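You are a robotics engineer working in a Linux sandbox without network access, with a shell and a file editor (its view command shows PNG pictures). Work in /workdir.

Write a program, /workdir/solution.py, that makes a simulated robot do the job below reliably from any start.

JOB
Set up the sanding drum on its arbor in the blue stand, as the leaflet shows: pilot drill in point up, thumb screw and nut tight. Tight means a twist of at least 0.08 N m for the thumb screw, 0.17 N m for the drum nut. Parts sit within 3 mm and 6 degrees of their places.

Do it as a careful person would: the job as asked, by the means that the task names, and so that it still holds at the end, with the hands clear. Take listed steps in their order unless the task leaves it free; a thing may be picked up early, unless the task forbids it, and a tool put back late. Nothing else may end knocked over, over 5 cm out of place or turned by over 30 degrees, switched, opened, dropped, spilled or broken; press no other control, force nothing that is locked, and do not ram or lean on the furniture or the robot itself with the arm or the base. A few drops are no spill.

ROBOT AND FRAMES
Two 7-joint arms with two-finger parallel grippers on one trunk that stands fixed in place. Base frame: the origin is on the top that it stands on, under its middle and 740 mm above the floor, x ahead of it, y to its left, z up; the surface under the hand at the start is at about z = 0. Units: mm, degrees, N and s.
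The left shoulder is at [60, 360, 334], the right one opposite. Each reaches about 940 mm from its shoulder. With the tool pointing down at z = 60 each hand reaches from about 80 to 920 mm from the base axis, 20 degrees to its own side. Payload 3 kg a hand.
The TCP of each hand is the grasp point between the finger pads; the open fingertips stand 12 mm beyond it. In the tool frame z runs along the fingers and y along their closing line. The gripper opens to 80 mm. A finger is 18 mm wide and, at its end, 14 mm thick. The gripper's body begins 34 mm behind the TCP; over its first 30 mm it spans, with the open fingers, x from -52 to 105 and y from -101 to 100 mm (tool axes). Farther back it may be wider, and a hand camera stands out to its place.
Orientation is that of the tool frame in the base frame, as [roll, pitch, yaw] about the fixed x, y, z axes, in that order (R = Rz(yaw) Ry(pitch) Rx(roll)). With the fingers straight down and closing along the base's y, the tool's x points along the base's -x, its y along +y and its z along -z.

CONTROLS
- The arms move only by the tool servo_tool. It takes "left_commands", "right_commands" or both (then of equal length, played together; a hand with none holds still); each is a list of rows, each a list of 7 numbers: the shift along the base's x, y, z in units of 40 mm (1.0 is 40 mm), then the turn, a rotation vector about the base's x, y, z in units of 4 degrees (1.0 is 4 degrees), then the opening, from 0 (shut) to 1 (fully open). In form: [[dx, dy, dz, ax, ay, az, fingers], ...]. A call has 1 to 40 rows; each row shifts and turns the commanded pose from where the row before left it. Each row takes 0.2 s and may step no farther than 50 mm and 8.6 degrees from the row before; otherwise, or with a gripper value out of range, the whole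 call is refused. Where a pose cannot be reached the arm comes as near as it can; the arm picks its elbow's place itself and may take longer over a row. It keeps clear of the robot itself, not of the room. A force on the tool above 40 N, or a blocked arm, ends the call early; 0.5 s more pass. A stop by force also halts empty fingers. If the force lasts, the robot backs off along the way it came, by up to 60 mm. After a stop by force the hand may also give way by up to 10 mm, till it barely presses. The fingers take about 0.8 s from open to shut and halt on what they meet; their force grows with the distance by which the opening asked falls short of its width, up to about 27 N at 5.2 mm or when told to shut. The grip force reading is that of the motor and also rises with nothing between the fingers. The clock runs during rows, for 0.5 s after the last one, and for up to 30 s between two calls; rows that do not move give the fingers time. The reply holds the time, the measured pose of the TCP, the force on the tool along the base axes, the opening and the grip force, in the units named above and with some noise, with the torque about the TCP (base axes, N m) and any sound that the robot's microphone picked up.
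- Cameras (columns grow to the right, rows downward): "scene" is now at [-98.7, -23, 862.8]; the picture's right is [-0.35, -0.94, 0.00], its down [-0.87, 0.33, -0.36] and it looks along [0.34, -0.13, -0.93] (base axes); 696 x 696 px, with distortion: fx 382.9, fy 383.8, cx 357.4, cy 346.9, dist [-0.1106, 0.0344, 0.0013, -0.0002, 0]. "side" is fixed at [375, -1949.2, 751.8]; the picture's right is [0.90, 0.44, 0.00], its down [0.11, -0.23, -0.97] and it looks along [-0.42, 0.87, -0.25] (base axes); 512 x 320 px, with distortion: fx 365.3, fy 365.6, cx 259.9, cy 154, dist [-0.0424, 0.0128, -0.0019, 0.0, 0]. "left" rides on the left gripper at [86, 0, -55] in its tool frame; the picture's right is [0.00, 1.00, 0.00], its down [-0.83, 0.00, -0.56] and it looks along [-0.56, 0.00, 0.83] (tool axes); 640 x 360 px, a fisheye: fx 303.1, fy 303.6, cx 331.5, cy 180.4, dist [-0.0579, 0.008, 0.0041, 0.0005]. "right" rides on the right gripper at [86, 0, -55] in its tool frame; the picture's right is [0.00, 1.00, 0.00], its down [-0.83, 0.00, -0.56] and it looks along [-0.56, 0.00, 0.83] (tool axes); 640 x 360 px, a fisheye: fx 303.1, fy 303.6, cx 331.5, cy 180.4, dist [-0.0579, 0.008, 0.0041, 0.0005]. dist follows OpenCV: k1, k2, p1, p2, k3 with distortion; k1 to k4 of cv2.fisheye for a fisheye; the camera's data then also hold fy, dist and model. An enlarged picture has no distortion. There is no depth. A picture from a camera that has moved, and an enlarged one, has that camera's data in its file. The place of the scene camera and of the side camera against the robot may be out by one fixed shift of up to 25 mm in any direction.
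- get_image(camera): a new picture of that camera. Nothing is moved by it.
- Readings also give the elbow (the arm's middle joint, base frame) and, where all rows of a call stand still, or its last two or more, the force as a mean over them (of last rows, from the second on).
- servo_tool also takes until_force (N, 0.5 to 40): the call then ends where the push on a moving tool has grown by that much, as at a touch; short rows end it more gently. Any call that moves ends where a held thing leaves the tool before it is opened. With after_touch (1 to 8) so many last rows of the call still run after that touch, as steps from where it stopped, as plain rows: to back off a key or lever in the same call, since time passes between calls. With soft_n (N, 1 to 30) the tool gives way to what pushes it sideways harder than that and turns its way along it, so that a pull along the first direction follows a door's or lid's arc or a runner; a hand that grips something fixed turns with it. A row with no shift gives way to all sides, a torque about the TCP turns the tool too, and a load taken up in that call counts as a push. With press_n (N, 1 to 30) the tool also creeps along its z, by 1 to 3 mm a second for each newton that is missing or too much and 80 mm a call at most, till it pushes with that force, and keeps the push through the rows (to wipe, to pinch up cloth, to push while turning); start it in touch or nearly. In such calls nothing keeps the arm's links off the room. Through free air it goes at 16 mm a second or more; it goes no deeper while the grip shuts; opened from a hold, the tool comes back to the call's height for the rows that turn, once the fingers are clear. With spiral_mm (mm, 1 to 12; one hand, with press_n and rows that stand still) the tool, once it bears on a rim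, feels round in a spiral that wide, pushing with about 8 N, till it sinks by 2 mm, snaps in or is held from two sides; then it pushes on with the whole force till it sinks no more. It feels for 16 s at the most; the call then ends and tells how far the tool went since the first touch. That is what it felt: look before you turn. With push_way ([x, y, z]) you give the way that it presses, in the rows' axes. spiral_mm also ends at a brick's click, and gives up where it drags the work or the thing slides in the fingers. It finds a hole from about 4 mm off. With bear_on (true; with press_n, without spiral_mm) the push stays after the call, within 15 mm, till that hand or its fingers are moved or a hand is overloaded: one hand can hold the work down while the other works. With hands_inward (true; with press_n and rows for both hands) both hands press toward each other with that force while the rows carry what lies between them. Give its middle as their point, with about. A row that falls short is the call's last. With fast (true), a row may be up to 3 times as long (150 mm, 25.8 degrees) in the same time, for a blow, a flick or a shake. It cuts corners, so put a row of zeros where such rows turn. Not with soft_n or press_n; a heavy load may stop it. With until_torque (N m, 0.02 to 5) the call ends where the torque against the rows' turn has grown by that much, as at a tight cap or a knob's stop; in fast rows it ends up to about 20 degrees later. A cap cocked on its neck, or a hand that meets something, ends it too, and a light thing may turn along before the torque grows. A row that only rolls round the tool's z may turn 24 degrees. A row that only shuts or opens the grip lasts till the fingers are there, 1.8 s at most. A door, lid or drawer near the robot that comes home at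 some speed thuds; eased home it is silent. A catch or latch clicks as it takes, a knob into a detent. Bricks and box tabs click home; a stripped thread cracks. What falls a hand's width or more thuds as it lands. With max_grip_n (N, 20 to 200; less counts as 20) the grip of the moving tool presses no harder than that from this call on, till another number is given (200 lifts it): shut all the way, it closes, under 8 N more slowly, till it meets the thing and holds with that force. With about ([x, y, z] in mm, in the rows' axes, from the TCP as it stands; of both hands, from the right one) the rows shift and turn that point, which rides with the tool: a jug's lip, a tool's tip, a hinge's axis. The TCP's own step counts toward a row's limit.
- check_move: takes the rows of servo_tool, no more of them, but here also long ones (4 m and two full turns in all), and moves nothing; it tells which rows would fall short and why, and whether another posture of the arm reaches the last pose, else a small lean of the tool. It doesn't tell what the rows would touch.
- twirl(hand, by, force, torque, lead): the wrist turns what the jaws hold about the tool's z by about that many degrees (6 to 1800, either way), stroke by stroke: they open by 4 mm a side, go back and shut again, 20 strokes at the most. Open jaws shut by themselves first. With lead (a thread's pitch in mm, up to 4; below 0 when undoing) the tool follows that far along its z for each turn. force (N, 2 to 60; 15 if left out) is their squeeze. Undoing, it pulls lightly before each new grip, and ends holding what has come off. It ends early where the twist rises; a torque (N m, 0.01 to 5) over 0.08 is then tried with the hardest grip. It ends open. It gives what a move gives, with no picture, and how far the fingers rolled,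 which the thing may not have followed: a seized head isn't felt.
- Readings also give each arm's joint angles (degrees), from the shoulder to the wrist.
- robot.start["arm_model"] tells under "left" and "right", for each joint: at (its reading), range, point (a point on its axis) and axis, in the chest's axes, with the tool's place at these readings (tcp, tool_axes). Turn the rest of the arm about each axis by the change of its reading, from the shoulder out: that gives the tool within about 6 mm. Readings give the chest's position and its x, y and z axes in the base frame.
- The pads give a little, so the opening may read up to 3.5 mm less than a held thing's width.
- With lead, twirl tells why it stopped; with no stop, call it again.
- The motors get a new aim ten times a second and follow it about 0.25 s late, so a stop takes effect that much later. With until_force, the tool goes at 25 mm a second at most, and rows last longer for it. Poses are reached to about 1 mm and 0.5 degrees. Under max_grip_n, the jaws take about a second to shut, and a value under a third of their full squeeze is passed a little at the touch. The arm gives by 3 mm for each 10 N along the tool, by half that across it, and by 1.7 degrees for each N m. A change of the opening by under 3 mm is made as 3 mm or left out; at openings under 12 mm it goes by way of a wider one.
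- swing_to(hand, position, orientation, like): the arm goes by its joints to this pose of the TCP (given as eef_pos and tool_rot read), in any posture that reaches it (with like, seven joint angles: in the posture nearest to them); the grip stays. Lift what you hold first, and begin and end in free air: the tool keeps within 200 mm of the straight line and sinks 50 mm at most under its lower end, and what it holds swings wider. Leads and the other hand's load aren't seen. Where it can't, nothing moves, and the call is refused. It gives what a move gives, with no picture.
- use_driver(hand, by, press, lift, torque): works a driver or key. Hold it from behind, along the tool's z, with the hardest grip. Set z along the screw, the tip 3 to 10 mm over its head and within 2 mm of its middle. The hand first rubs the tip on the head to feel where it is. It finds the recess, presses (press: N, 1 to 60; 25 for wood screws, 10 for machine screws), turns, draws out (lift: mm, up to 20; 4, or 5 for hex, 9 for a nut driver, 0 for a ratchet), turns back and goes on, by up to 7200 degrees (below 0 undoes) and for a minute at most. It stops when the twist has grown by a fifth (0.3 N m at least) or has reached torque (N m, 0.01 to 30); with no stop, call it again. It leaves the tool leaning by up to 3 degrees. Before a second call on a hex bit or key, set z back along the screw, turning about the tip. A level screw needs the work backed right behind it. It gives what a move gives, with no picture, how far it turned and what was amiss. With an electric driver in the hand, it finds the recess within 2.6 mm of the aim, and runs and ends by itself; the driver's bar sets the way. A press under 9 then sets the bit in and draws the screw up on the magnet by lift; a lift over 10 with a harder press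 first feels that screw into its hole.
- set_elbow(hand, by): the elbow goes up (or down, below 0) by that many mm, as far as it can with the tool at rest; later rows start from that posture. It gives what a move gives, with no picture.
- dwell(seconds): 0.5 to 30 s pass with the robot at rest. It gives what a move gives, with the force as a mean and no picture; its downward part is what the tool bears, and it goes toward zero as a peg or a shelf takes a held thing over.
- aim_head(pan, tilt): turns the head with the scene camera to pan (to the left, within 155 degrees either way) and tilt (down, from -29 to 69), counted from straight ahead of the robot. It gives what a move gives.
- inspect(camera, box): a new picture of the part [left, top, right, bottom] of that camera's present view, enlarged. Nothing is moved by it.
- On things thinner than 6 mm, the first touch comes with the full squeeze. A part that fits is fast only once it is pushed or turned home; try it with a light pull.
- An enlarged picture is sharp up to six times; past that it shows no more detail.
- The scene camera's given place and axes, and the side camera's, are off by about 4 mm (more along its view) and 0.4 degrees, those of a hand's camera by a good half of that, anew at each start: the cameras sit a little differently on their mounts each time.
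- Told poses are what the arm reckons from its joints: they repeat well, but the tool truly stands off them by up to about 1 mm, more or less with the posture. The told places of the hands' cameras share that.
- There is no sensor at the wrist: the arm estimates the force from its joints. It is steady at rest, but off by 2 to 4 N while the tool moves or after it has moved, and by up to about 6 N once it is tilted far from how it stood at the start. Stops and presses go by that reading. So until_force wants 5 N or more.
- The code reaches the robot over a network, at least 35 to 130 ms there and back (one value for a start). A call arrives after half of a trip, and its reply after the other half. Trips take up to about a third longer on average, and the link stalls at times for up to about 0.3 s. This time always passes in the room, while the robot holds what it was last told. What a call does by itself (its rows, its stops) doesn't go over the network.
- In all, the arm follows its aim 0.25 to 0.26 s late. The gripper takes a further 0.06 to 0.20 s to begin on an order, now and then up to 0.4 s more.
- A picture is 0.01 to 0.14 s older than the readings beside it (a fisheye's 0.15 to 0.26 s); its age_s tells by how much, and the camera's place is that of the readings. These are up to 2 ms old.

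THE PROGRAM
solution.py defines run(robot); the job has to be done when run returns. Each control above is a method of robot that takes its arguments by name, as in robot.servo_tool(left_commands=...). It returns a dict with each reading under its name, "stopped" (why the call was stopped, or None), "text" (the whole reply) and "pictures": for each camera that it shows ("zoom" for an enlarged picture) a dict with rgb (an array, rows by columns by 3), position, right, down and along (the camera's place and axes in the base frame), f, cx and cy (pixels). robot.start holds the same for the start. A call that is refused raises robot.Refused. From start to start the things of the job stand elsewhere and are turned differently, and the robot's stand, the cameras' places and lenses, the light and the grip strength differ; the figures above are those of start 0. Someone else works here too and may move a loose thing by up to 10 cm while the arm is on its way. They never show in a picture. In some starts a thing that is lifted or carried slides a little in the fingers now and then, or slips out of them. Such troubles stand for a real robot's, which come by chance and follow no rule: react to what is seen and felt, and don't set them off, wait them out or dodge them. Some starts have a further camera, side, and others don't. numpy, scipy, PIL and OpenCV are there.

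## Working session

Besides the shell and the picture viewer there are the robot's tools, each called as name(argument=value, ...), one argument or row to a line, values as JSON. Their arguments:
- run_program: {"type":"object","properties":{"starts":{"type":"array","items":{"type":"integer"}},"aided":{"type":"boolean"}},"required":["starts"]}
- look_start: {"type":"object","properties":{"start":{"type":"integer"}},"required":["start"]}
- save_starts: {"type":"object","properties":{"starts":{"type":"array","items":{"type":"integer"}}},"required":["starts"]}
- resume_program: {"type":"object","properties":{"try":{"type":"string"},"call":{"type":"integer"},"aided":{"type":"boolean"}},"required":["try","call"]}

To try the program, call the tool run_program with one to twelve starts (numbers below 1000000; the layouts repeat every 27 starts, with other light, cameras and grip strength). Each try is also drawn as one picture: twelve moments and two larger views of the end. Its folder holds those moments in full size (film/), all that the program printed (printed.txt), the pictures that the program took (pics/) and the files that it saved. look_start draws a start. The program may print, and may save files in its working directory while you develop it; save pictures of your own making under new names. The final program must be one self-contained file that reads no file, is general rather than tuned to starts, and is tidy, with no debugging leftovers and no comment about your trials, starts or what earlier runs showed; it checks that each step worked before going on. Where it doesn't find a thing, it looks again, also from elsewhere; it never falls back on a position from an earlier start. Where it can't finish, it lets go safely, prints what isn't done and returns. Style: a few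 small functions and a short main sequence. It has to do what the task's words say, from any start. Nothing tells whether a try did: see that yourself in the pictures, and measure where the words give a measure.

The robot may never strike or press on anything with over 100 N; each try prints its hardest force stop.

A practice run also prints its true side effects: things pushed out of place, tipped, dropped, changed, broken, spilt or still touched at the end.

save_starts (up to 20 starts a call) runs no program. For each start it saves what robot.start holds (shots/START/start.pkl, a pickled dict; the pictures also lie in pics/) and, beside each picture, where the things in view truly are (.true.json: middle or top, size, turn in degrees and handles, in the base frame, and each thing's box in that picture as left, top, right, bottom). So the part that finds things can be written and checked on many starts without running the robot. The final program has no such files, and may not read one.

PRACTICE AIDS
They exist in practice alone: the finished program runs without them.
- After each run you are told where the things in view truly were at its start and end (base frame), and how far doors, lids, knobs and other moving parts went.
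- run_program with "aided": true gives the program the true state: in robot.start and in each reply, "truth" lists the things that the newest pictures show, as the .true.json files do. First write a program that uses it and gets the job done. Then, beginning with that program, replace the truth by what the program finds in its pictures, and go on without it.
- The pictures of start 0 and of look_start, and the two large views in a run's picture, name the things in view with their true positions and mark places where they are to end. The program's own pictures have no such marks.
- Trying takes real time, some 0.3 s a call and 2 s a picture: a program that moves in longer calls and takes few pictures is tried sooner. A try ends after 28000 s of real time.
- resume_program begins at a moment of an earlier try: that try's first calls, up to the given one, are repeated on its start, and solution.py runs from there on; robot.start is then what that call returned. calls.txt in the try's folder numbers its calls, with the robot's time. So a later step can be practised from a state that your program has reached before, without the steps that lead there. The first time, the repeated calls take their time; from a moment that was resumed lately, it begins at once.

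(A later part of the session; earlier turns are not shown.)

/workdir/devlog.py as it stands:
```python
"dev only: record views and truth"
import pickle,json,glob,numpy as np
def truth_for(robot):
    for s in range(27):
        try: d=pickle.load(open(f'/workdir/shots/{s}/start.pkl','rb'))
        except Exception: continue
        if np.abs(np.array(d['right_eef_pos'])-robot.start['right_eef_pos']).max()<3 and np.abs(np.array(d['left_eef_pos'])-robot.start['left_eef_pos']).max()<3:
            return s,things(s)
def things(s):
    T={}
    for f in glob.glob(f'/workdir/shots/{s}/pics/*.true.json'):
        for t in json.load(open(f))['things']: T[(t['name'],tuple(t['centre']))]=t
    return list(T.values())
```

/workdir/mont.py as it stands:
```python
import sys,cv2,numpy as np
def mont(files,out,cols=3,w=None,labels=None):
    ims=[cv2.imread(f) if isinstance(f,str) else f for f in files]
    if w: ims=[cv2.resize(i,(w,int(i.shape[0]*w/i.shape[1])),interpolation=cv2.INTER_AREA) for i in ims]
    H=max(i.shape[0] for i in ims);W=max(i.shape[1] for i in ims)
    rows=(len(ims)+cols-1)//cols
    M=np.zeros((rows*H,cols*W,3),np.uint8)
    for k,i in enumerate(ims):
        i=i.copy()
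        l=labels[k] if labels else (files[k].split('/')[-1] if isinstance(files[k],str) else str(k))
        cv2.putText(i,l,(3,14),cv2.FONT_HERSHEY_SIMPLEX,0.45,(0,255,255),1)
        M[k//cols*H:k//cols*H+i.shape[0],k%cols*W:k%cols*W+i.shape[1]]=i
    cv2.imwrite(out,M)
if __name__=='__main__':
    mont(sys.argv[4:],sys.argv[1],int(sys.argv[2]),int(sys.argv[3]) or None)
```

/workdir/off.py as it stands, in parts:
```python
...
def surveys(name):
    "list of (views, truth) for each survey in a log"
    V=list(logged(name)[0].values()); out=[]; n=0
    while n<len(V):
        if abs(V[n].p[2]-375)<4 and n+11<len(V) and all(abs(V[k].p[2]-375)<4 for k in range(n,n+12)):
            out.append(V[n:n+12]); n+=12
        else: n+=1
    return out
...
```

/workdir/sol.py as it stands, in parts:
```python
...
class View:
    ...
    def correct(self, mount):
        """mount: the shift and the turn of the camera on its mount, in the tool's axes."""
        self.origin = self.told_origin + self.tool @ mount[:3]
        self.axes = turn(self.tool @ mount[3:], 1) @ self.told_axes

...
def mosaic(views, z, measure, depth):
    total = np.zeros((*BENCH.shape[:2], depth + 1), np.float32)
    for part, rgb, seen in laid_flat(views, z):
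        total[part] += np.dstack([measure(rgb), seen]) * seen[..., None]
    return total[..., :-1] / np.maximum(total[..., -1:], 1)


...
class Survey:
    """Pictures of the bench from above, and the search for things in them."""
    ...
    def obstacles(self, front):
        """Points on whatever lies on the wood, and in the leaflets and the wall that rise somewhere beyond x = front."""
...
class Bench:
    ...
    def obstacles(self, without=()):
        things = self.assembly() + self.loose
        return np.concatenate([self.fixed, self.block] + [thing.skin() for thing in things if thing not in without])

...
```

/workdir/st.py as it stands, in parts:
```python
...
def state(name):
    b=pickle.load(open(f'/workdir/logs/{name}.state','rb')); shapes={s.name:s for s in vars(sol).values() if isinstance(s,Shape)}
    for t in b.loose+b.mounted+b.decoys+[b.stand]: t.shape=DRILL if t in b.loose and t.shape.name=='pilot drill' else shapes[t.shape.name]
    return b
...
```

```bash
cd /workdir && cat st.py cand.py ed.py mk.sh res.sh dev.sh build.py; ls logs | grep r1_; ls runs/054*; grep -v "^view\|^reply" logs/r1_x363.txt | head -120
```

```text
"offline: load a bench checkpoint"
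from off import *
import sol,sys
sys.modules['sol']=sol
def state(name):
    b=pickle.load(open(f'/workdir/logs/{name}.state','rb')); shapes={s.name:s for s in vars(sol).values() if isinstance(s,Shape)}
    for t in b.loose+b.mounted+b.decoys+[b.stand]: t.shape=DRILL if t in b.loose and t.shape.name=='pilot drill' else shapes[t.shape.name]
    return b
def why(b,t,n=3):
    P=b.obstacles([t]); rows=[]; sh=t.shape; o=opening_for(sh); B=hand_boxes(o)
    for lean in LEANS:
        for yaw in range(0,360,5):
            h=held_at(sh,yaw,lean); p,R=tool_for(h,t); g=gaps(P,p,R,B)+[8,8,0,0,0]; w,f,j=posture(p,R); r=np.r_[g,headroom(p,R,B[2:])+5,arm_gap(P,p,R,w,f)]
            rows.append((min(r.min()-8.5,(170.5-j[3])*3,j[5]-5,(145-abs(j[6]+45)),10*(headroom(p,R,B[:1])+.2)),lean,yaw,r.round(),np.round(j),round(headroom(p,R,B[:1]),1),h))
    rows.sort(key=lambda r:-r[0]); print(sh.name,t.p,round(t.tilt,1),'n>0',sum(r[0]>0 for r in rows))
    for r in rows[:n]: print('   ',round(r[0],1),*r[1:-1],round(pick_risk(b,t,r[-1],P),1))

def states(name):
    import glob
    return sorted((f[14:-6] for f in glob.glob(f'/workdir/logs/{name}_c*.state')),key=lambda s:int(s.split('_c')[-1]))
"candidates of all shapes in logged surveys -> data/cand_*.pkl"
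from st import *
def truth_of(V):
    T={}
    for v in V:
        for t in v.truth: T[(t['name'],tuple(t['centre']))]=t
    return list(T.values())
def each(name,most=3):
    b=state(states(name)[1]); S=surveys(name)
    for V in S:
        for v in V: v.correct(b.hand.mount)
    return b,S
if __name__=='__main__':
  for name in sys.argv[1:]:
    b,S=each(name); out=[]; first=Survey(S[0]); first.layers={}
    for k in sorted({0,*list(range(1,len(S)))[:2],len(S)-1}):
        s=Survey(S[k])
        for shape in FLOORS:
            if shape is STAND or k and shape in (SLEEVE,NUT,ARBOR): continue
            sc=np.array([np.mean([s.circles(r,f+z) for r,z in LOOKS[shape][0]],0) for f in FLOORS[shape]]); fl=np.array(FLOORS[shape])[sc.argmax(0)]; sc=sc.max(0)
            G=[Thing(shape,at_height(BENCH[c],fl[c]),match=sc[c]) for c in peaks(sc,.15)]
            for r,g in enumerate([g for g in G if s.off_colour(g)<.2][:14 if 'washer' in shape.name else 8]):
                t=refit(g,s.showing(g)); out.append((k,shape.name,'up',r,g.p,g.R,g.match,t.p,t.R,t.match))
        if k:
            for shape in RESTS:
                for r,g in enumerate([g for g in s.fallen(shape,first) if s.off_colour(g)<.2][:3]):
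                    t=refit(g,s.showing(g)); out.append((k,shape.name,'fallen',r,g.p,g.R,g.match,t.p,t.R,t.match))
        for v in S[k]: v.fields={}
    pickle.dump(out,open(f'data/cand_{name}.pkl','wb')); print(name,len(S),len(out),flush=True)
def sub(p,a,b):
    p='/workdir/src/'+p+'.py'; s=open(p).read(); assert s.count(a)==1,(p,s.count(a),a); open(p,'w').write(s.replace(a,b))
def fn(p,name,new,indent=''):
    "replace a whole function"
    import re
    p='/workdir/src/'+p+'.py'; s=open(p).read()
    m=re.search(r'^'+indent+r'def '+name+r'\(.*?(?=^'+indent+r'(?:def |class |@|# ---)|^\S|\Z)' if indent else r'^def '+name+r'\(.*?\n(?=^\S|\Z)',s,re.S|re.M); assert m,name
    tail='\n'*(len(m.group(0))-len(m.group(0).rstrip('\n')))
    open(p,'w').write(s[:m.start()]+(new.strip('\n')+tail if new else '')+s[m.end():])
# usage: sh mk.sh TAG  -> dev solution.py running a frozen copy of the sources
cd /workdir; python3 -c "
import glob
open('sol.py','w').write('\n\n'.join(open(f).read().rstrip('\n')+'\n' for f in sorted(glob.glob('src/[a-z]_*.py'))))"
mkdir -p frozen; cp sol.py frozen/$1.py; python3 -m pyflakes sol.py 2>/dev/null
cat > solution.py <<EOF
import sys; sys.path.insert(0,'/workdir')
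import harness
def run(robot):
    harness.drive(robot,harness.load('/workdir/frozen/$1.py'),'$1')
EOF
# usage: sh res.sh TAG STATE 'python statements using sol, bench'
sh /workdir/mk.sh $1
cat > /workdir/solution.py <<EOF
import sys; sys.path.insert(0,'/workdir')
import harness, numpy as np
def run(robot):
    sol=harness.load('/workdir/frozen/$1.py')
    def main(r):
        bench=harness.restore(r,sol,'/workdir/logs/$2.state'); hand=bench.hand
        g=vars(sol); g.update(bench=bench,hand=hand,robot=r)
        exec('''$3''',g)
    harness.drive(robot,sol,'$1',main)
EOF
# usage: sh dev.sh TAG FILE : run FILE's statements in sol's namespace (robot, L, save())
sh /workdir/mk.sh $1; cp $2 /workdir/frozen/$1_dev.py
cat > /workdir/solution.py <<EOT
import sys; sys.path.insert(0,'/workdir')
import harness, numpy as np
def run(robot):
    sol=harness.load('/workdir/frozen/$1.py')
    def main(r):
        g=vars(sol); g.update(robot=r, L=harness.layout(robot), harness=harness, sol=sol)
        exec(open('/workdir/frozen/$1_dev.py').read(),g)
    harness.drive(robot,sol,'$1',main)
EOT
"python3 build.py: the self-contained solution.py, without the development log lines"
import glob,re,ast,subprocess
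src='\n\n'.join(open(f).read().rstrip('\n')+'\n' for f in sorted(glob.glob('/workdir/src/[a-z]_*.py')))
src=src.replace('def log(*a): pass\n\n\n','')
src=''.join(l for l in src.splitlines(True) if not re.match(r'\s*log\(',l))
ast.parse(src); assert 'log(' not in src.replace('np.log(','')
open('/workdir/solution.py','w').write(src); open('/workdir/final.py','w').write(src)
print(len(src.splitlines()),'lines'); subprocess.run('python3 -m pyflakes /workdir/solution.py',shell=True)
r1_x363.first
r1_x363.pkl
r1_x363.txt
r1_x363_c1.state
calls.txt
film
film.png
pics
printed.txt
solution.py
1344s c1 v-1 STEP mount drum nut 100.50
1347s c2 v-1 stopped stopped in row 9 (right hand): the arm was blocked; the commanded pose is n [ 383.3 -372.9   76.5] F [-0.4 -2.3  0.1] M [ 0.36 -0.16 -0.22]
1347s c2 v-1 PRINT Trying again: stopped in row 9 (right hand): the arm was blocked; the commanded pose is now the measured one
1367s c22 v11 found <nut [ 473.3 -335.    16.2] t105.5 m0.33 y178 err[ 14.  190.2   2.7] T(t90 y-41)>
1390s c23 v11 stopped stopped in row 15 (right hand): the force on the tool passed its limit at 4 [ 461.7 -315.1  120.8] F [-4.  -1.3  2.5] M [ 0.01 -0.43  0.09]
1390s c23 v11 PRINT Trying again: stopped in row 15 (right hand): the force on the tool passed its limit at 40 N (the readings are from after the stop); the commanded pose is now the measured one
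1409s c43 v23 found <nut [ 458.5 -522.2   11.5] t92.2 m0.62 y-132 err[ 0.9 -1.3 -0.7] T(t90 y-41)>
1438s c49 v25 examined <nut [ 457.7 -521.    11.9] t89.8 m0.72 y-132 err[ 0.  -0.1 -0.1] T(t90 y-41)>
1438s c49 v25 rescue drum nut inf None None None
1438s c49 v25 PRINT Trying again: the drum nut cannot be gripped
1462s c69 v37 found <nut [ 458.  -522.1    9.7] t85.8 m0.56 y-131 err[ 0.4 -1.2 -1.9] T(t90 y-41)>
1478s c75 v39 examined <nut [ 457.  -521.8   11.8] t86.3 m0.59 y-134 err[-0.8 -0.7  0.2] T(t90 y-41)>
1478s c75 v39 rescue drum nut inf None None None
1478s c75 v39 PRINT Trying again: the drum nut cannot be gripped
1500s c95 v51 found <nut [ 451.3 -530.    10.7] t88.7 m0.63 y48 err[ 1.  -0.9 -1.1] T(t90 y-41)>
1517s c101 v53 examined <nut [ 450.4 -529.3   11.3] t90.9 m0.62 y48 err[ 0.1 -0.2 -0.8] T(t90 y-41)>
1517s c101 v53 rescue drum nut inf None None None
1517s c101 v53 PRINT Trying again: the drum nut cannot be gripped
1538s c121 v65 found <nut [ 451.1 -530.    11.1] t88.9 m0.60 y47 err[ 0.8 -0.9 -0.8] T(t90 y-41)>
1553s c125 v67 examined <nut [ 450.3 -529.5   11.8] t90.5 m0.71 y48 err[ 0.  -0.4 -0.2] T(t90 y-41)>
1553s c125 v67 rescue drum nut inf None None None
1553s c125 v67 PRINT Trying again: the drum nut cannot be gripped
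1576s c145 v79 found <nut [ 450.8 -530.3   11.1] t93.5 m0.55 y49 err[ 0.4 -1.1 -1.2] T(t90 y-41)>
1589s c148 v79 stopped stopped in row 7 (right hand): the force on the tool passed its limit at 40 [ 454.5 -458.9  128.1] F [-0.8 -2.5  1.2] M [0.23 0.02 0.16]
1589s c148 v79 PRINT Trying again: stopped in row 7 (right hand): the force on the tool passed its limit at 40 N (the readings are from after the stop); the commanded pose is now the measured one
1608s c168 v91 found <nut [ 451.2 -530.    10.6] t88.7 m0.63 y48 err[ 0.9 -0.9 -1.2] T(t90 y-41)>
1625s c174 v93 examined <nut [ 450.1 -529.3   11.7] t90.7 m0.62 y47 err[-0.2 -0.2 -0.4] T(t90 y-41)>
1625s c174 v93 rescue drum nut inf None None None
1625s c174 v93 PRINT Trying again: the drum nut cannot be gripped
1646s c194 v105 found <nut [ 450.8 -530.2   11.3] t89.1 m0.62 y48 err[ 0.5 -1.1 -0.6] T(t90 y-41)>
1662s c198 v107 examined <nut [ 450.5 -529.4   11.9] t90.6 m0.72 y48 err[ 0.2 -0.3 -0.2] T(t90 y-41)>
1662s c198 v107 rescue drum nut inf None None None
1662s c198 v107 PRINT Trying again: the drum nut cannot be gripped
1686s c218 v119 found <nut [ 450.5 -530.3   11.2] t94.2 m0.56 y49 err[ 0.1 -1.2 -1.2] T(t90 y-41)>
1700s c221 v119 stopped stopped in row 8 (right hand): the force on the tool passed its limit at 40 [ 454.6 -461.5  118.9] F [-0.3 -1.4  0.4] M [0.08 0.02 0.07]
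1700s c221 v119 PRINT Trying again: stopped in row 8 (right hand): the force on the tool passed its limit at 40 N (the readings are from after the stop); the commanded pose is now the measured one
1719s c241 v131 found <nut [ 451.2 -529.9   10.5] t88.7 m0.62 y48 err[ 0.9 -0.8 -1.4] T(t90 y-41)>
1736s c247 v133 examined <nut [ 450.5 -529.1   11.2] t90.5 m0.64 y48 err[ 0.2 -0.  -0.8] T(t90 y-41)>
1736s c247 v133 rescue drum nut inf None None None
1736s c247 v133 PRINT Trying again: the drum nut cannot be gripped
1758s c267 v145 found <nut [ 451.3 -530.3   10.6] t89.1 m0.60 y48 err[ 1.  -1.2 -1.3] T(t90 y-41)>
1774s c273 v147 examined <nut [ 450.3 -529.4   11.5] t90.8 m0.63 y48 err[-0.  -0.3 -0.6] T(t90 y-41)>
1774s c273 v147 rescue drum nut inf None None None
1774s c273 v147 PRINT Trying again: the drum nut cannot be gripped
1796s c293 v159 found <nut [ 451.1 -530.1   10.6] t91.3 m0.53 y47 err[ 0.9 -1.1 -1.5] T(t90 y-41)>
1809s c296 v159 stopped stopped in row 8 (right hand): the force on the tool passed its limit at 40 [ 456.1 -459.1  124.5] F [ 2. -2.  1.] M [-0.04  0.21 -0.13]
1809s c296 v159 PRINT Trying again: stopped in row 8 (right hand): the force on the tool passed its limit at 40 N (the readings are from after the stop); the commanded pose is now the measured one
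1827s c316 v171 found <nut [ 451.2 -530.1   10.7] t88.7 m0.63 y48 err[ 0.9 -1.  -1.2] T(t90 y-41)>
1844s c322 v173 examined <nut [ 450.5 -529.3   11.5] t90.9 m0.61 y48 err[ 0.1 -0.2 -0.6] T(t90 y-41)>
1844s c322 v173 rescue drum nut inf None None None
1844s c322 v173 PRINT Trying again: the drum nut cannot be gripped
Traceback (most recent call last):
  File "/workdir/harness.py", line 57, in drive
    try: (main or sol.run)(R())
         ~~~~~~~~~~~~~~~~~^^^^^
  File "solution.py", line 8, in main
    exec('''mount(bench,NUT,100.5); centre_arbor(bench)''',g)
    ~~~~^^^^^^^^^^^^^^^^^^^^^^^^^^^^^^^^^^^^^^^^^^^^^^^^^^^^^
  File "<string>", line 1, in <module>
  File "/workdir/harness.py", line 70, in g
    sol.log('STEP',name,*[getattr(x,'name',x) for x in a if not callable(x)]); return f(bench,*a,**k)
                                                                                      ~^^^^^^^^^^^^^^
  File "/workdir/frozen/r1.py", line 1581, in mount
    raise Failed(f"the {shape.name} could not be mounted")
sol.Failed: the drum nut could not be mounted
1851s c324 v173 FINAL [arbor[255.0, -185.0, 110.0] drill[255.0, -185.0, 144.0] washer[255.0, -184.0, 116.0] ring[255.0, -184.0, 147.0] ring[254.0, -185.0, 123.0] ring[255.0, -184.0, 135.0] sleeve[254.0, -184.0, 135.0] washer[255.0, -185.0, 155.0] screw[255.0, -200.0, 97.0] nut[454.0, -525.0, 12.0]]
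1851s c324 v173 END real 697 cpu 140
```

```bash
cd /workdir && cat off.py harness.py; ls runs/054*/film runs/054*/pics | head -40; ls logs | grep "h1_x395"
```

```text
"dev only: load recorded views"
import sys; sys.path.insert(0,'/workdir'); sys.path.insert(0,'/workdir/src')
import pickle,cv2,numpy as np,importlib,time
from mont import mont
import devlog
np.set_printoptions(precision=2,suppress=True,linewidth=200)
def build():
    import glob
    src='\n\n'.join(open(f).read().rstrip('\n')+'\n' for f in sorted(glob.glob('/workdir/src/[a-z]_*.py')))
    open('/workdir/sol.py','w').write(src)
if __name__=='__main__' or sys.argv[0].endswith('.py') and 'robot_link' not in sys.argv[0]: build()
from sol import *
def mk(d):
    a=d['told_axes']
    v=View(dict(f=d['f'],cx=d['middle'][0],cy=d['middle'][1],position=d['told_origin'],right=a[:,0],down=a[:,1],along=a[:,2],rgb=cv2.imdecode(d['rgb'],1)),d['tool'],np.zeros(6))
    for k in ('name','P','p','tag'):
        if k in d: setattr(v,k,d[k])
    return v
def load(s,pre='d1'):
    D=pickle.load(open(f'/workdir/data/{pre}_{s}.pkl','rb'))
    for k in ('survey','cal','close'):
        if k in D: D[k]=[mk(d) for d in D[k]]
    D['T']=devlog.things(s); return D
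STARTS=[1,3,4,6,8,10,11,14,15]
def bgr(v): return np.ascontiguousarray(v.rgb[...,::-1])
def draw(v,things,size=None,zoom=1,gamma=0.8):
    im=(255*(bgr(v)/255.)**gamma).astype(np.uint8)
    if zoom!=1: im=cv2.resize(im,None,fx=zoom,fy=zoom,interpolation=cv2.INTER_CUBIC)
    for t in things:
        P,_=t.shape.outline((v.origin-t.p)@t.R)
        for u in (v.pixels(t.p+P@t.R.T)+.5)*zoom-.5: cv2.circle(im,(int(round(u[0]*16)),int(round(u[1]*16))),16,(0,255,0),-1,cv2.LINE_AA,4)
    if size:
        t=things[0]; u=v.pixels(t.at(t.shape.height*.7))*zoom; im=cv2.getRectSubPix(im,(size,size),(float(u[0]),float(u[1])))
    return im
def tr(D,name): return [np.array(t['centre'],float) for t in D['T'] if t['name']==name]
def calib(D,verbose=False):
    S=tr(D,'pilot drill')[0]*[1,1,0]+[50,-195,0]
    for v in D['cal']: v.correct(np.zeros(6))
    ts=[fit(Thing(STAND,S,turn(Z,-90)),[v],[3,3,3,0,0,2]) for v in D['cal']]
    m,p=camera_mount(D['cal'],ts); res=[]
    for v,t in zip(D['cal'],ts):
        q=(t.at(85)-v.origin)@v.axes; v.correct(m); e=v.origin+v.axes@q-p-85*Z; s=unit(p+85*Z-v.origin)
        res.append((e@s,norm(e-(e@s)*s),t.match))
    for k in ('survey','close'):
        for v in D.get(k,[]): v.correct(m)
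    D['mount']=m; D['stand']=p; res=np.array(res)
    if verbose: print(D['s'],m,(p-S)[:2],'range',res[:,0],'lat',res[:,1].max().round(2),'m',res[:,2].min().round(2))
SHAPES={s.name:s for s in globals().values() if isinstance(s,Shape)}
def logged(name):
    V={}; T=[]
    with open(f'/workdir/logs/{name}.pkl','rb') as f:
        while True:
            try: r=pickle.load(f)
            except Exception: break
            if r[0]=='view':
                d=r[1]; v=View.__new__(View); v.__dict__.update(d); v.rgb=np.ascontiguousarray(cv2.imdecode(d['rgb'],1)[...,::-1]); v.fields={}; V[d['n']]=v
            else: T.append((r[1],r[2],[Thing(SHAPES[n],p,R) for n,p,R in r[3]]))
    return V,T

def surveys(name):
    "list of (views, truth) for each survey in a log"
    V=list(logged(name)[0].values()); out=[]; n=0
    while n<len(V):
        if abs(V[n].p[2]-375)<4 and n+11<len(V) and all(abs(V[k].p[2]-375)<4 for k in range(n,n+12)):
            out.append(V[n:n+12]); n+=12
        else: n+=1
    return out
def crop(views,p,r=45,size=240,things=()):
    v=max(views,key=lambda v:-np.abs(v.pixels(p)-np.array(v.rgb.shape[1::-1])/2).max())
    im=draw(v,things); u=v.pixels(p); h=int(r*v.f/norm(p-v.origin))
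    return cv2.resize(cv2.getRectSubPix(im,(2*h,2*h),(float(u[0]),float(u[1]))),(size,size),interpolation=cv2.INTER_CUBIC)
"dev only: runs sol.py with logging to /workdir/logs/<id>.txt and views to .pkl"
import sys,time,pickle,os,traceback,glob,importlib.util
import numpy as np,cv2
np.set_printoptions(precision=2,suppress=True,linewidth=250)
def layout(robot):
    for f in glob.glob('/workdir/shots/*/start.pkl'):
        d=pickle.load(open(f,'rb'))
        if np.abs(np.array(d['right_eef_pos'])-robot.start['right_eef_pos']).max()<3 and np.abs(np.array(d['left_eef_pos'])-robot.start['left_eef_pos']).max()<3:
            return int(f.split('/')[-2])
    return 'x%d'%robot.start['right_eef_pos'][0]
def load(path):
    spec=importlib.util.spec_from_file_location('sol',path); sol=importlib.util.module_from_spec(spec); sys.modules['sol']=sol; spec.loader.exec_module(sol); return sol
def drive(robot,sol,tag,main=None):
    os.makedirs('/workdir/logs',exist_ok=True)
    base=f'/workdir/logs/{tag}_{layout(robot)}'
    while os.path.exists(base+'.txt'): base+='b'
    out=open(base+'.txt','w',buffering=1); pk=open(base+'.pkl','wb'); S=dict(t=0,n=0,truth=[],calls=0,reply=None); t0=time.time()
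    class R:
        def __getattr__(s,k):
            f=getattr(robot,k)
            if k in('start','Refused'): return f
            def g(**kw):
                S['calls']+=1; r=f(**kw)
                if r.get('truth'): S['truth']=r['truth']
                for l in str(r.get('text')).split('\n'):
                    if any(w in l.lower() for w in ('sound','microph','heard','thud','crack','click')): out.write(f"{S['t']:.0f}s c{S['calls']} v{S['n']-1} SOUND {l[:100]}\n")
                return r
            return g
    def fmt(x):
        if isinstance(x,sol.Thing):
            c=x.at(x.shape.height/2); s=f"<{x.shape.name.split()[-1]} {x.p.round(1)} t{x.tilt:.1f} m{x.match:.2f}"
            T=[t for t in S['truth'] if t['name']==x.shape.name or x.shape.name in('spindle','side hole') and t['name']=='sanding arbor']
            if x.shape.name=='pilot drill': c=x.at(55)
            if x.tilt>45: s+=f' y{sol.bearing(x.R[:,2]):.0f}'
            if x.shape.name=='side hole': c=x.p+[0,0,13]
            if T:
                t=min(T,key=lambda t:np.linalg.norm(c-t['centre'])); s+=f" err{(c-t['centre']).round(1)} T(t{t['tilt']} y{t['yaw']:.0f})"
            return s+'>'
        if isinstance(x,sol.Hand):
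            T=[t for t in S['truth'] if x.held and t['name']==x.held.shape.name]
            if not T: return '-'
            t=min(T,key=lambda t:np.linalg.norm(x.p-t['centre'])); return f"TRUE{((t['centre']-x.p)@x.R).round(1)}"
        if isinstance(x,(float,np.floating)): return f'{x:.2f}'
        if isinstance(x,(list,tuple)): return '['+' '.join(fmt(y) for y in x)+']'
        return str(x)
    def log(*a):
        if a[0]=='reply': S['t']=a[1]['t']; S['reply']=a[1]; return
        if a[0]=='view':
            v=a[1]; v.n=S['n']; S['n']+=1
            pickle.dump(('view',dict(v.__dict__,rgb=cv2.imencode('.jpg',v.rgb[...,::-1],[1,97])[1],truth=S['truth'],p=S['reply']['right_eef_pos'])),pk); pk.flush(); return
        if a[0] in('stopped','short','slid'): a=a+('F',np.array(S['reply']['right_wrist_force']),'M',np.array(S['reply']['right_ft_torque']))
        if a[0]=='short' and len(a)>6: a=a+(S['reply']['right_joint angles'],)
        out.write(f"{S['t']:.0f}s c{S['calls']} v{S['n']-1} "+' '.join(fmt(x) for x in a)+'\n')
        th=[(x.shape.name,x.p,x.R) for x in a if isinstance(x,sol.Thing)]
        if th: pickle.dump(('things',a[0],S['n']-1,th),pk); pk.flush()
    checkpoint(sol,S,base); sol.log=log; sol.print=lambda *a:(log('PRINT',*a),print(*a))
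    try: (main or sol.run)(R())
    except BaseException: out.write(traceback.format_exc()); print(traceback.format_exc()[-300:])
    if S['truth']: log('FINAL',[f"{t['name'].split()[-1]}{t['centre']}" for t in S['truth'] if t['name'].split()[-1] in 'arbor drill screw washer ring sleeve nut'.split()])
    log('END real',round(time.time()-t0),'cpu',round(time.process_time())); print(base)
def checkpoint(sol,S,base):
    "wrap the steps so that the bench is pickled before each"
    def wrap(name):
        f=getattr(sol,name)
        def g(bench,*a,**k):
            r,bench.hand.robot,l,bench.lanes=bench.hand.robot,None,bench.lanes,None
            fs,bench.first_survey=bench.first_survey,None
            pickle.dump(bench,open(f"{base}_c{S['calls']}.state",'wb')); bench.hand.robot,bench.lanes,bench.first_survey=r,l,fs
            if hasattr(first_survey,'base'): open(base+'.first','w').write(first_survey.base)
            sol.log('STEP',name,*[getattr(x,'name',x) for x in a if not callable(x)]); return f(bench,*a,**k)
        setattr(sol,name,g)
    sol.save=lambda bench:None
    for n in ('mount','clear_the_stand','save'): wrap(n)
def restore(robot,sol,path):
    class U(pickle.Unpickler):
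        pass
    bench=pickle.load(open(path,'rb')); bench.hand.robot=robot
    shapes={s.name:s for s in vars(sol).values() if isinstance(s,sol.Shape)}
    for t in bench.loose+bench.mounted+bench.decoys+[bench.stand]: t.shape=sol.DRILL if t in bench.loose and t.shape.name=='pilot drill' else shapes[t.shape.name]
    bench.lanes=sol.cycle([(320,-675),(390,-585),(360,-625)]); bench.hand.origin=None; bench.__dict__.setdefault('hole_seen',False)
    bench.__dict__.setdefault('homes',{}); bench.first_survey=first_survey(sol,path,bench.hand.mount)
    bench.hand.note(robot.dwell(seconds=0.5)); return bench
def first_survey(sol,path,mount):
    base=path.rsplit('_c',1)[0]; V=[]
    if os.path.exists(base+'.first'): base=open(base+'.first').read()
    with open(base+'.pkl','rb') as f:
        while len(V)<12:
            r=pickle.load(f)
            if r[0]=='view':
                d=r[1]; v=sol.View.__new__(sol.View); v.__dict__.update(d); v.rgb=np.ascontiguousarray(cv2.imdecode(d['rgb'],1)[...,::-1]); v.fields={}; v.correct(mount); V.append(v)
    first_survey.base=base
    return sol.Survey(V)
runs/054_start34/film:
00_0s.png
01_42s.png
02_117s.png
03_218s.png
04_304s.png
05_434s.png
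06_594s.png
07_822s.png
08_1095s.png
09_1348s.png
10_1591s.png
11_1851s.png

runs/054_start34/pics:
1000_zoom.json
1000_zoom.png
1002_zoom.json
1002_zoom.png
1003_zoom.json
1003_zoom.png
1005_zoom.json
1005_zoom.png
1006_zoom.json
1006_zoom.png
1008_zoom.json
1008_zoom.png
1012_zoom.json
1012_zoom.png
1016_zoom.json
1016_zoom.png
1017_zoom.json
1017_zoom.png
1019_zoom.json
1019_zoom.png
1020_zoom.json
1020_zoom.png
1022_zoom.json
1022_zoom.png
1023_zoom.json
h1_x395.pkl
h1_x395.txt
h1_x395_c127.state
h1_x395_c161.state
h1_x395_c375.state
h1_x395_c417.state
h1_x395_c494.state
h1_x395_c5.state
h1_x395_c537.state
h1_x395_c607.state
h1_x395_c647.state
h1_x395_c689.state
h1_x395_c72.state
```

```bash
cd /workdir && cat > /tmp/a.py <<'E'
from st import *
b=state('r1_x363_c1')
S=surveys('r1_x363'); print(len(S))
S0=surveys('h1_x395')
ims=[]
for V in (S0[0],S[0],S[1],S[2]):
    for v in V: v.correct(b.hand.mount)
    s=Survey(V); low,tall=s.obstacles(b.stand.p[0]+110)
    im=mosaic(V,0,lambda r:r.astype(np.float32),3).astype(np.uint8)[...,::-1].copy()
    top={}
    for p in tall: top[(p[0],p[1])]=max(top.get((p[0],p[1]),0),p[2])
    for (x,y),h in top.items(): cv2.circle(im,(int(y+800),int(x+60)),2,(0,int(255-min(h,270)*.9),255) if h<300 else (255,0,0),-1)
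    ims.append(cv2.resize(im[::-1,::-1],None,fx=.7,fy=.7,interpolation=cv2.INTER_AREA))
cv2.imwrite('v/a.png',np.vstack([np.hstack(ims[:2]),np.hstack(ims[2:])]))
E
python3 - <<'E'
import sys; sys.path.insert(0,'/workdir'); sys.argv=['a.py']
exec(open('/tmp/a.py').read())
E
```

```text
13
```

View /workdir/v/a.png

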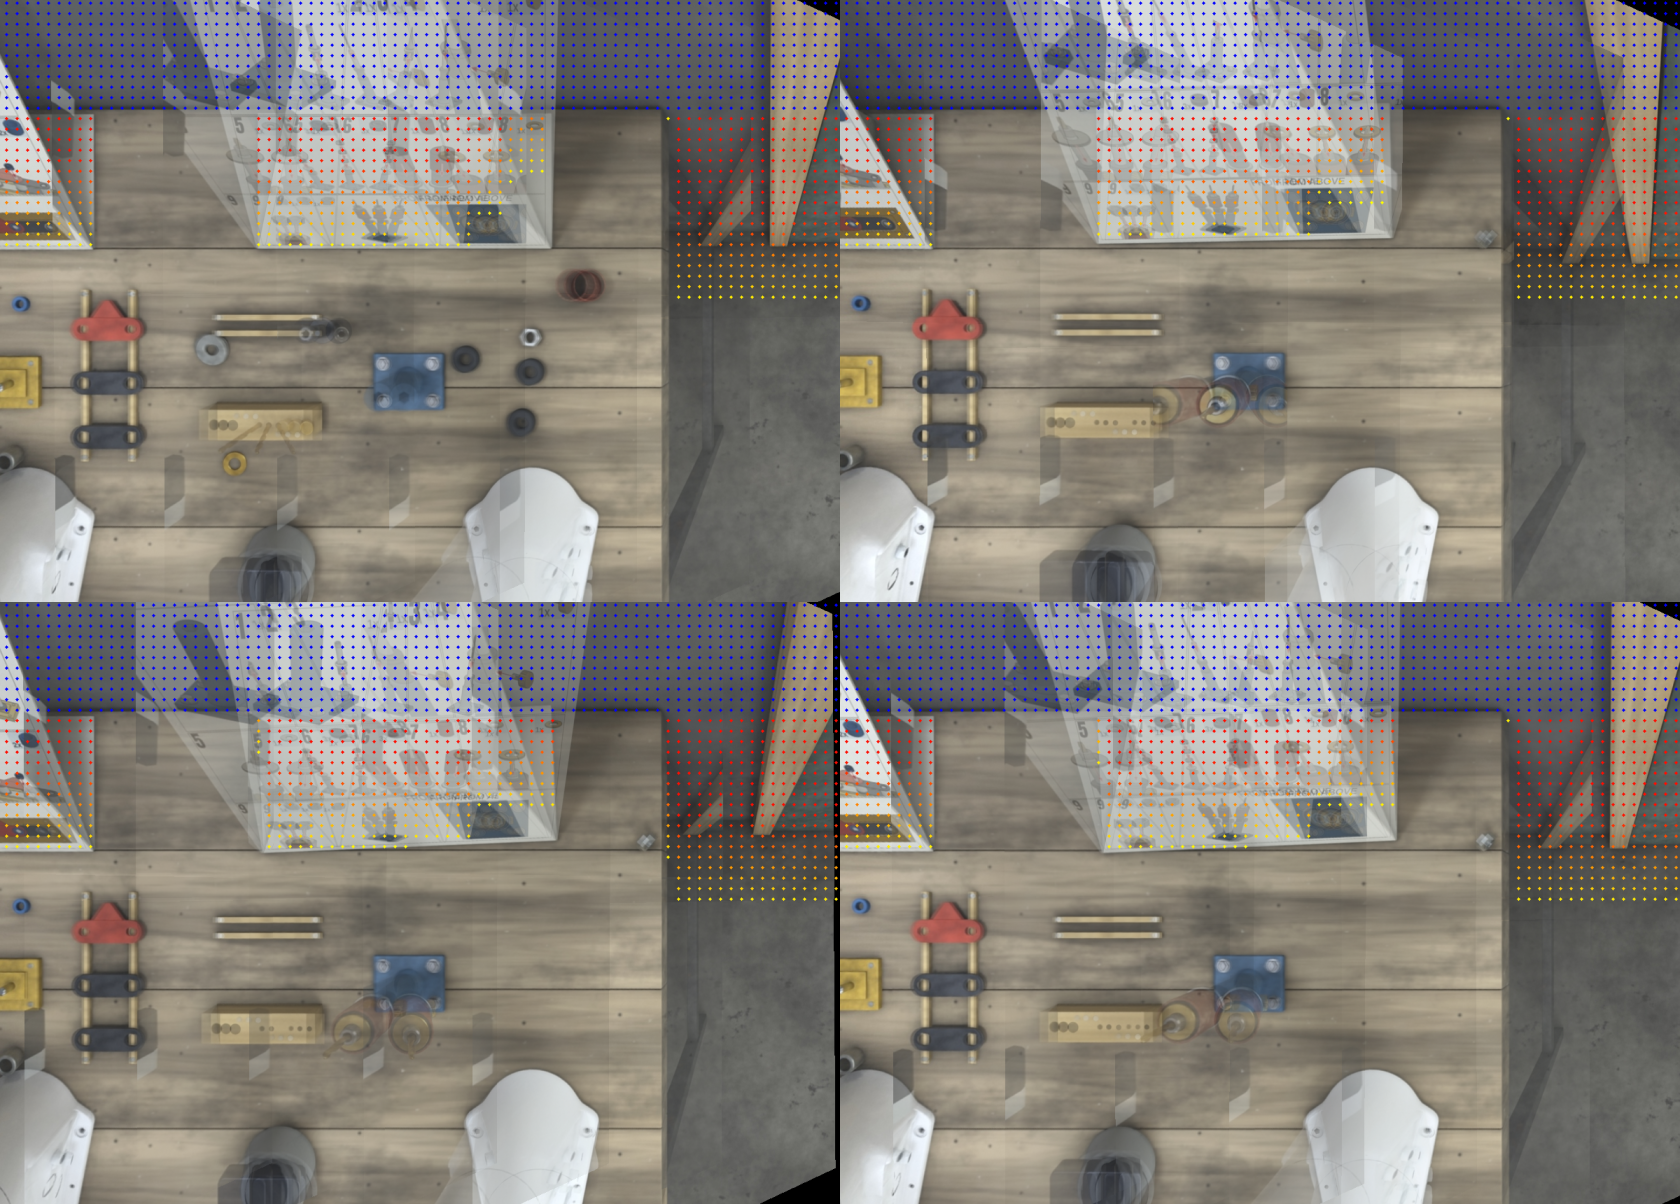

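View /workdir/runs/054_start34/film.png

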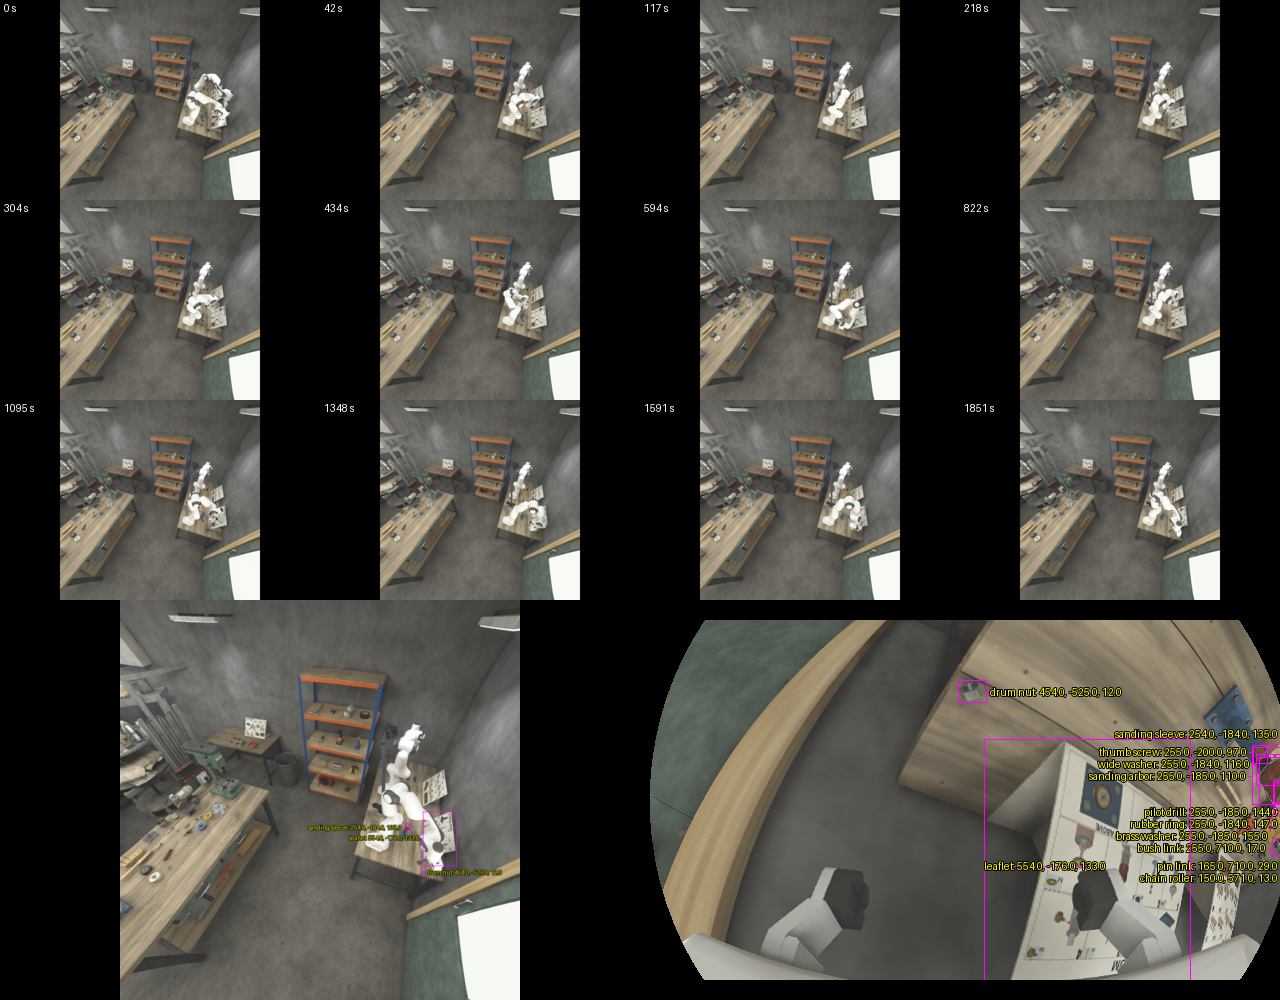

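```bash
cd /workdir && cat devlog.py | head -30; cat > a.py <<'E'
from st import *
import glob
for s in range(17):
    T=devlog.things(s)
    d=[t for t in T if t['name']=='pilot drill']
    L=[t for t in T if 'leaflet' in t['name'] or 'card' in t['name']]
    st=np.array(d[0]['centre'][:2])+[50,-195] if d else None
    print(s,st,[(t['name'],t['centre'],t.get('size'),t.get('yaw')) for t in L])
E
python3 a.py; ls logs/*.pkl | wc -l; ls logs/h1_*.pkl logs/g1_*.pkl; ls data | head -50
```

```text
"dev only: record views and truth"
import pickle,json,glob,numpy as np
def truth_for(robot):
    for s in range(27):
        try: d=pickle.load(open(f'/workdir/shots/{s}/start.pkl','rb'))
        except Exception: continue
        if np.abs(np.array(d['right_eef_pos'])-robot.start['right_eef_pos']).max()<3 and np.abs(np.array(d['left_eef_pos'])-robot.start['left_eef_pos']).max()<3:
            return s,things(s)
def things(s):
    T={}
    for f in glob.glob(f'/workdir/shots/{s}/pics/*.true.json'):
        for t in json.load(open(f))['things']: T[(t['name'],tuple(t['centre']))]=t
    return list(T.values())
0 [ 355. -135.] [('leaflet', [595.0, -138.0, 133.0], [420.0, 193.0, 265.0], -94.0)]
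1 [305. -85.] [('leaflet', [586.0, -78.0, 133.0], [420.0, 193.0, 265.0], -91.0)]
2 [ 355. -135.] [('leaflet', [616.0, -42.0, 133.0], [420.0, 193.0, 265.0], -89.0)]
3 [ 355. -335.] [('leaflet', [624.0, -456.0, 133.0], [420.0, 193.0, 265.0], -95.0)]
4 [305. -85.] [('leaflet', [531.0, -102.0, 133.0], [420.0, 193.0, 265.0], -89.0)]
5 [ 355. -135.] [('leaflet', [639.0, -135.0, 133.0], [420.0, 193.0, 265.0], -90.0)]
6 [ 355. -335.] [('leaflet', [626.0, -338.0, 133.0], [420.0, 193.0, 265.0], -92.0)]
7 [ 255. -185.] [('leaflet', [540.0, -178.0, 133.0], [420.0, 193.0, 265.0], -90.0)]
8 [355. -85.] [('leaflet', [640.0, -106.0, 133.0], [420.0, 193.0, 265.0], -92.0)]
9 [305. -85.] [('leaflet', [570.0, -139.0, 133.0], [420.0, 193.0, 265.0], -92.0)]
10 [255. -85.] [('leaflet', [542.0, -16.0, 133.0], [420.0, 193.0, 265.0], -91.0), ('leaflet', [539.0, 575.0, 133.0], [420.0, 193.0, 265.0], -90.0)]
11 [ 305. -385.] [('leaflet', [582.0, -421.0, 133.0], [420.0, 193.0, 265.0], -88.0), ('leaflet', [589.0, 275.0, 133.0], [420.0, 193.0, 265.0], -90.0)]
12 [305. -85.] [('leaflet', [589.0, -85.0, 133.0], [420.0, 193.0, 265.0], -90.0)]
13 [ 355. -335.] [('leaflet', [607.0, -434.0, 133.0], [420.0, 193.0, 265.0], -87.0)]
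14 [305. -85.] [('leaflet', [549.0, -148.0, 133.0], [420.0, 193.0, 265.0], -80.0)]
15 [ 355. -135.] [('leaflet', [643.0, -164.0, 133.0], [420.0, 193.0, 265.0], -88.0)]
16 [355. -85.] [('leaflet', [639.0, -85.0, 133.0], [420.0, 193.0, 265.0], -90.0), ('leaflet', [639.0, 575.0, 133.0], [420.0, 193.0, 265.0], -90.0)]
63
logs/g1_1.pkl
logs/g1_11.pkl
logs/g1_12.pkl
logs/g1_14.pkl
logs/g1_15.pkl
logs/g1_16.pkl
logs/g1_2.pkl
logs/g1_5.pkl
logs/g1_8.pkl
logs/g1_9.pkl
logs/h1_11.pkl
logs/h1_14.pkl
logs/h1_16.pkl
logs/h1_8.pkl
logs/h1_x331.pkl
logs/h1_x395.pkl
logs/h1_x480.pkl
cand_d2_0.pkl
cand_d2_12.pkl
cand_d2_15.pkl
cand_d2_2.pkl
cand_d2_5.pkl
cand_d2_8.pkl
cand_g1_1.pkl
cand_g1_14.pkl
cand_g1_15.pkl
cand_g1_16.pkl
cand_g1_8.pkl
d1_1.pkl
d1_10.pkl
d1_11.pkl
d1_14.pkl
d1_15.pkl
d1_3.pkl
d1_4.pkl
d1_6.pkl
d1_8.pkl
feat_d2_0.pkl
feat_d2_12.pkl
feat_d2_15.pkl
feat_d2_2.pkl
feat_d2_5.pkl
feat_d2_8.pkl
feat_g1_1.pkl
feat_g1_14.pkl
feat_g1_15.pkl
feat_g1_16.pkl
feat_g1_8.pkl
holes.pkl
reach_0.pkl
wrist.pkl
```

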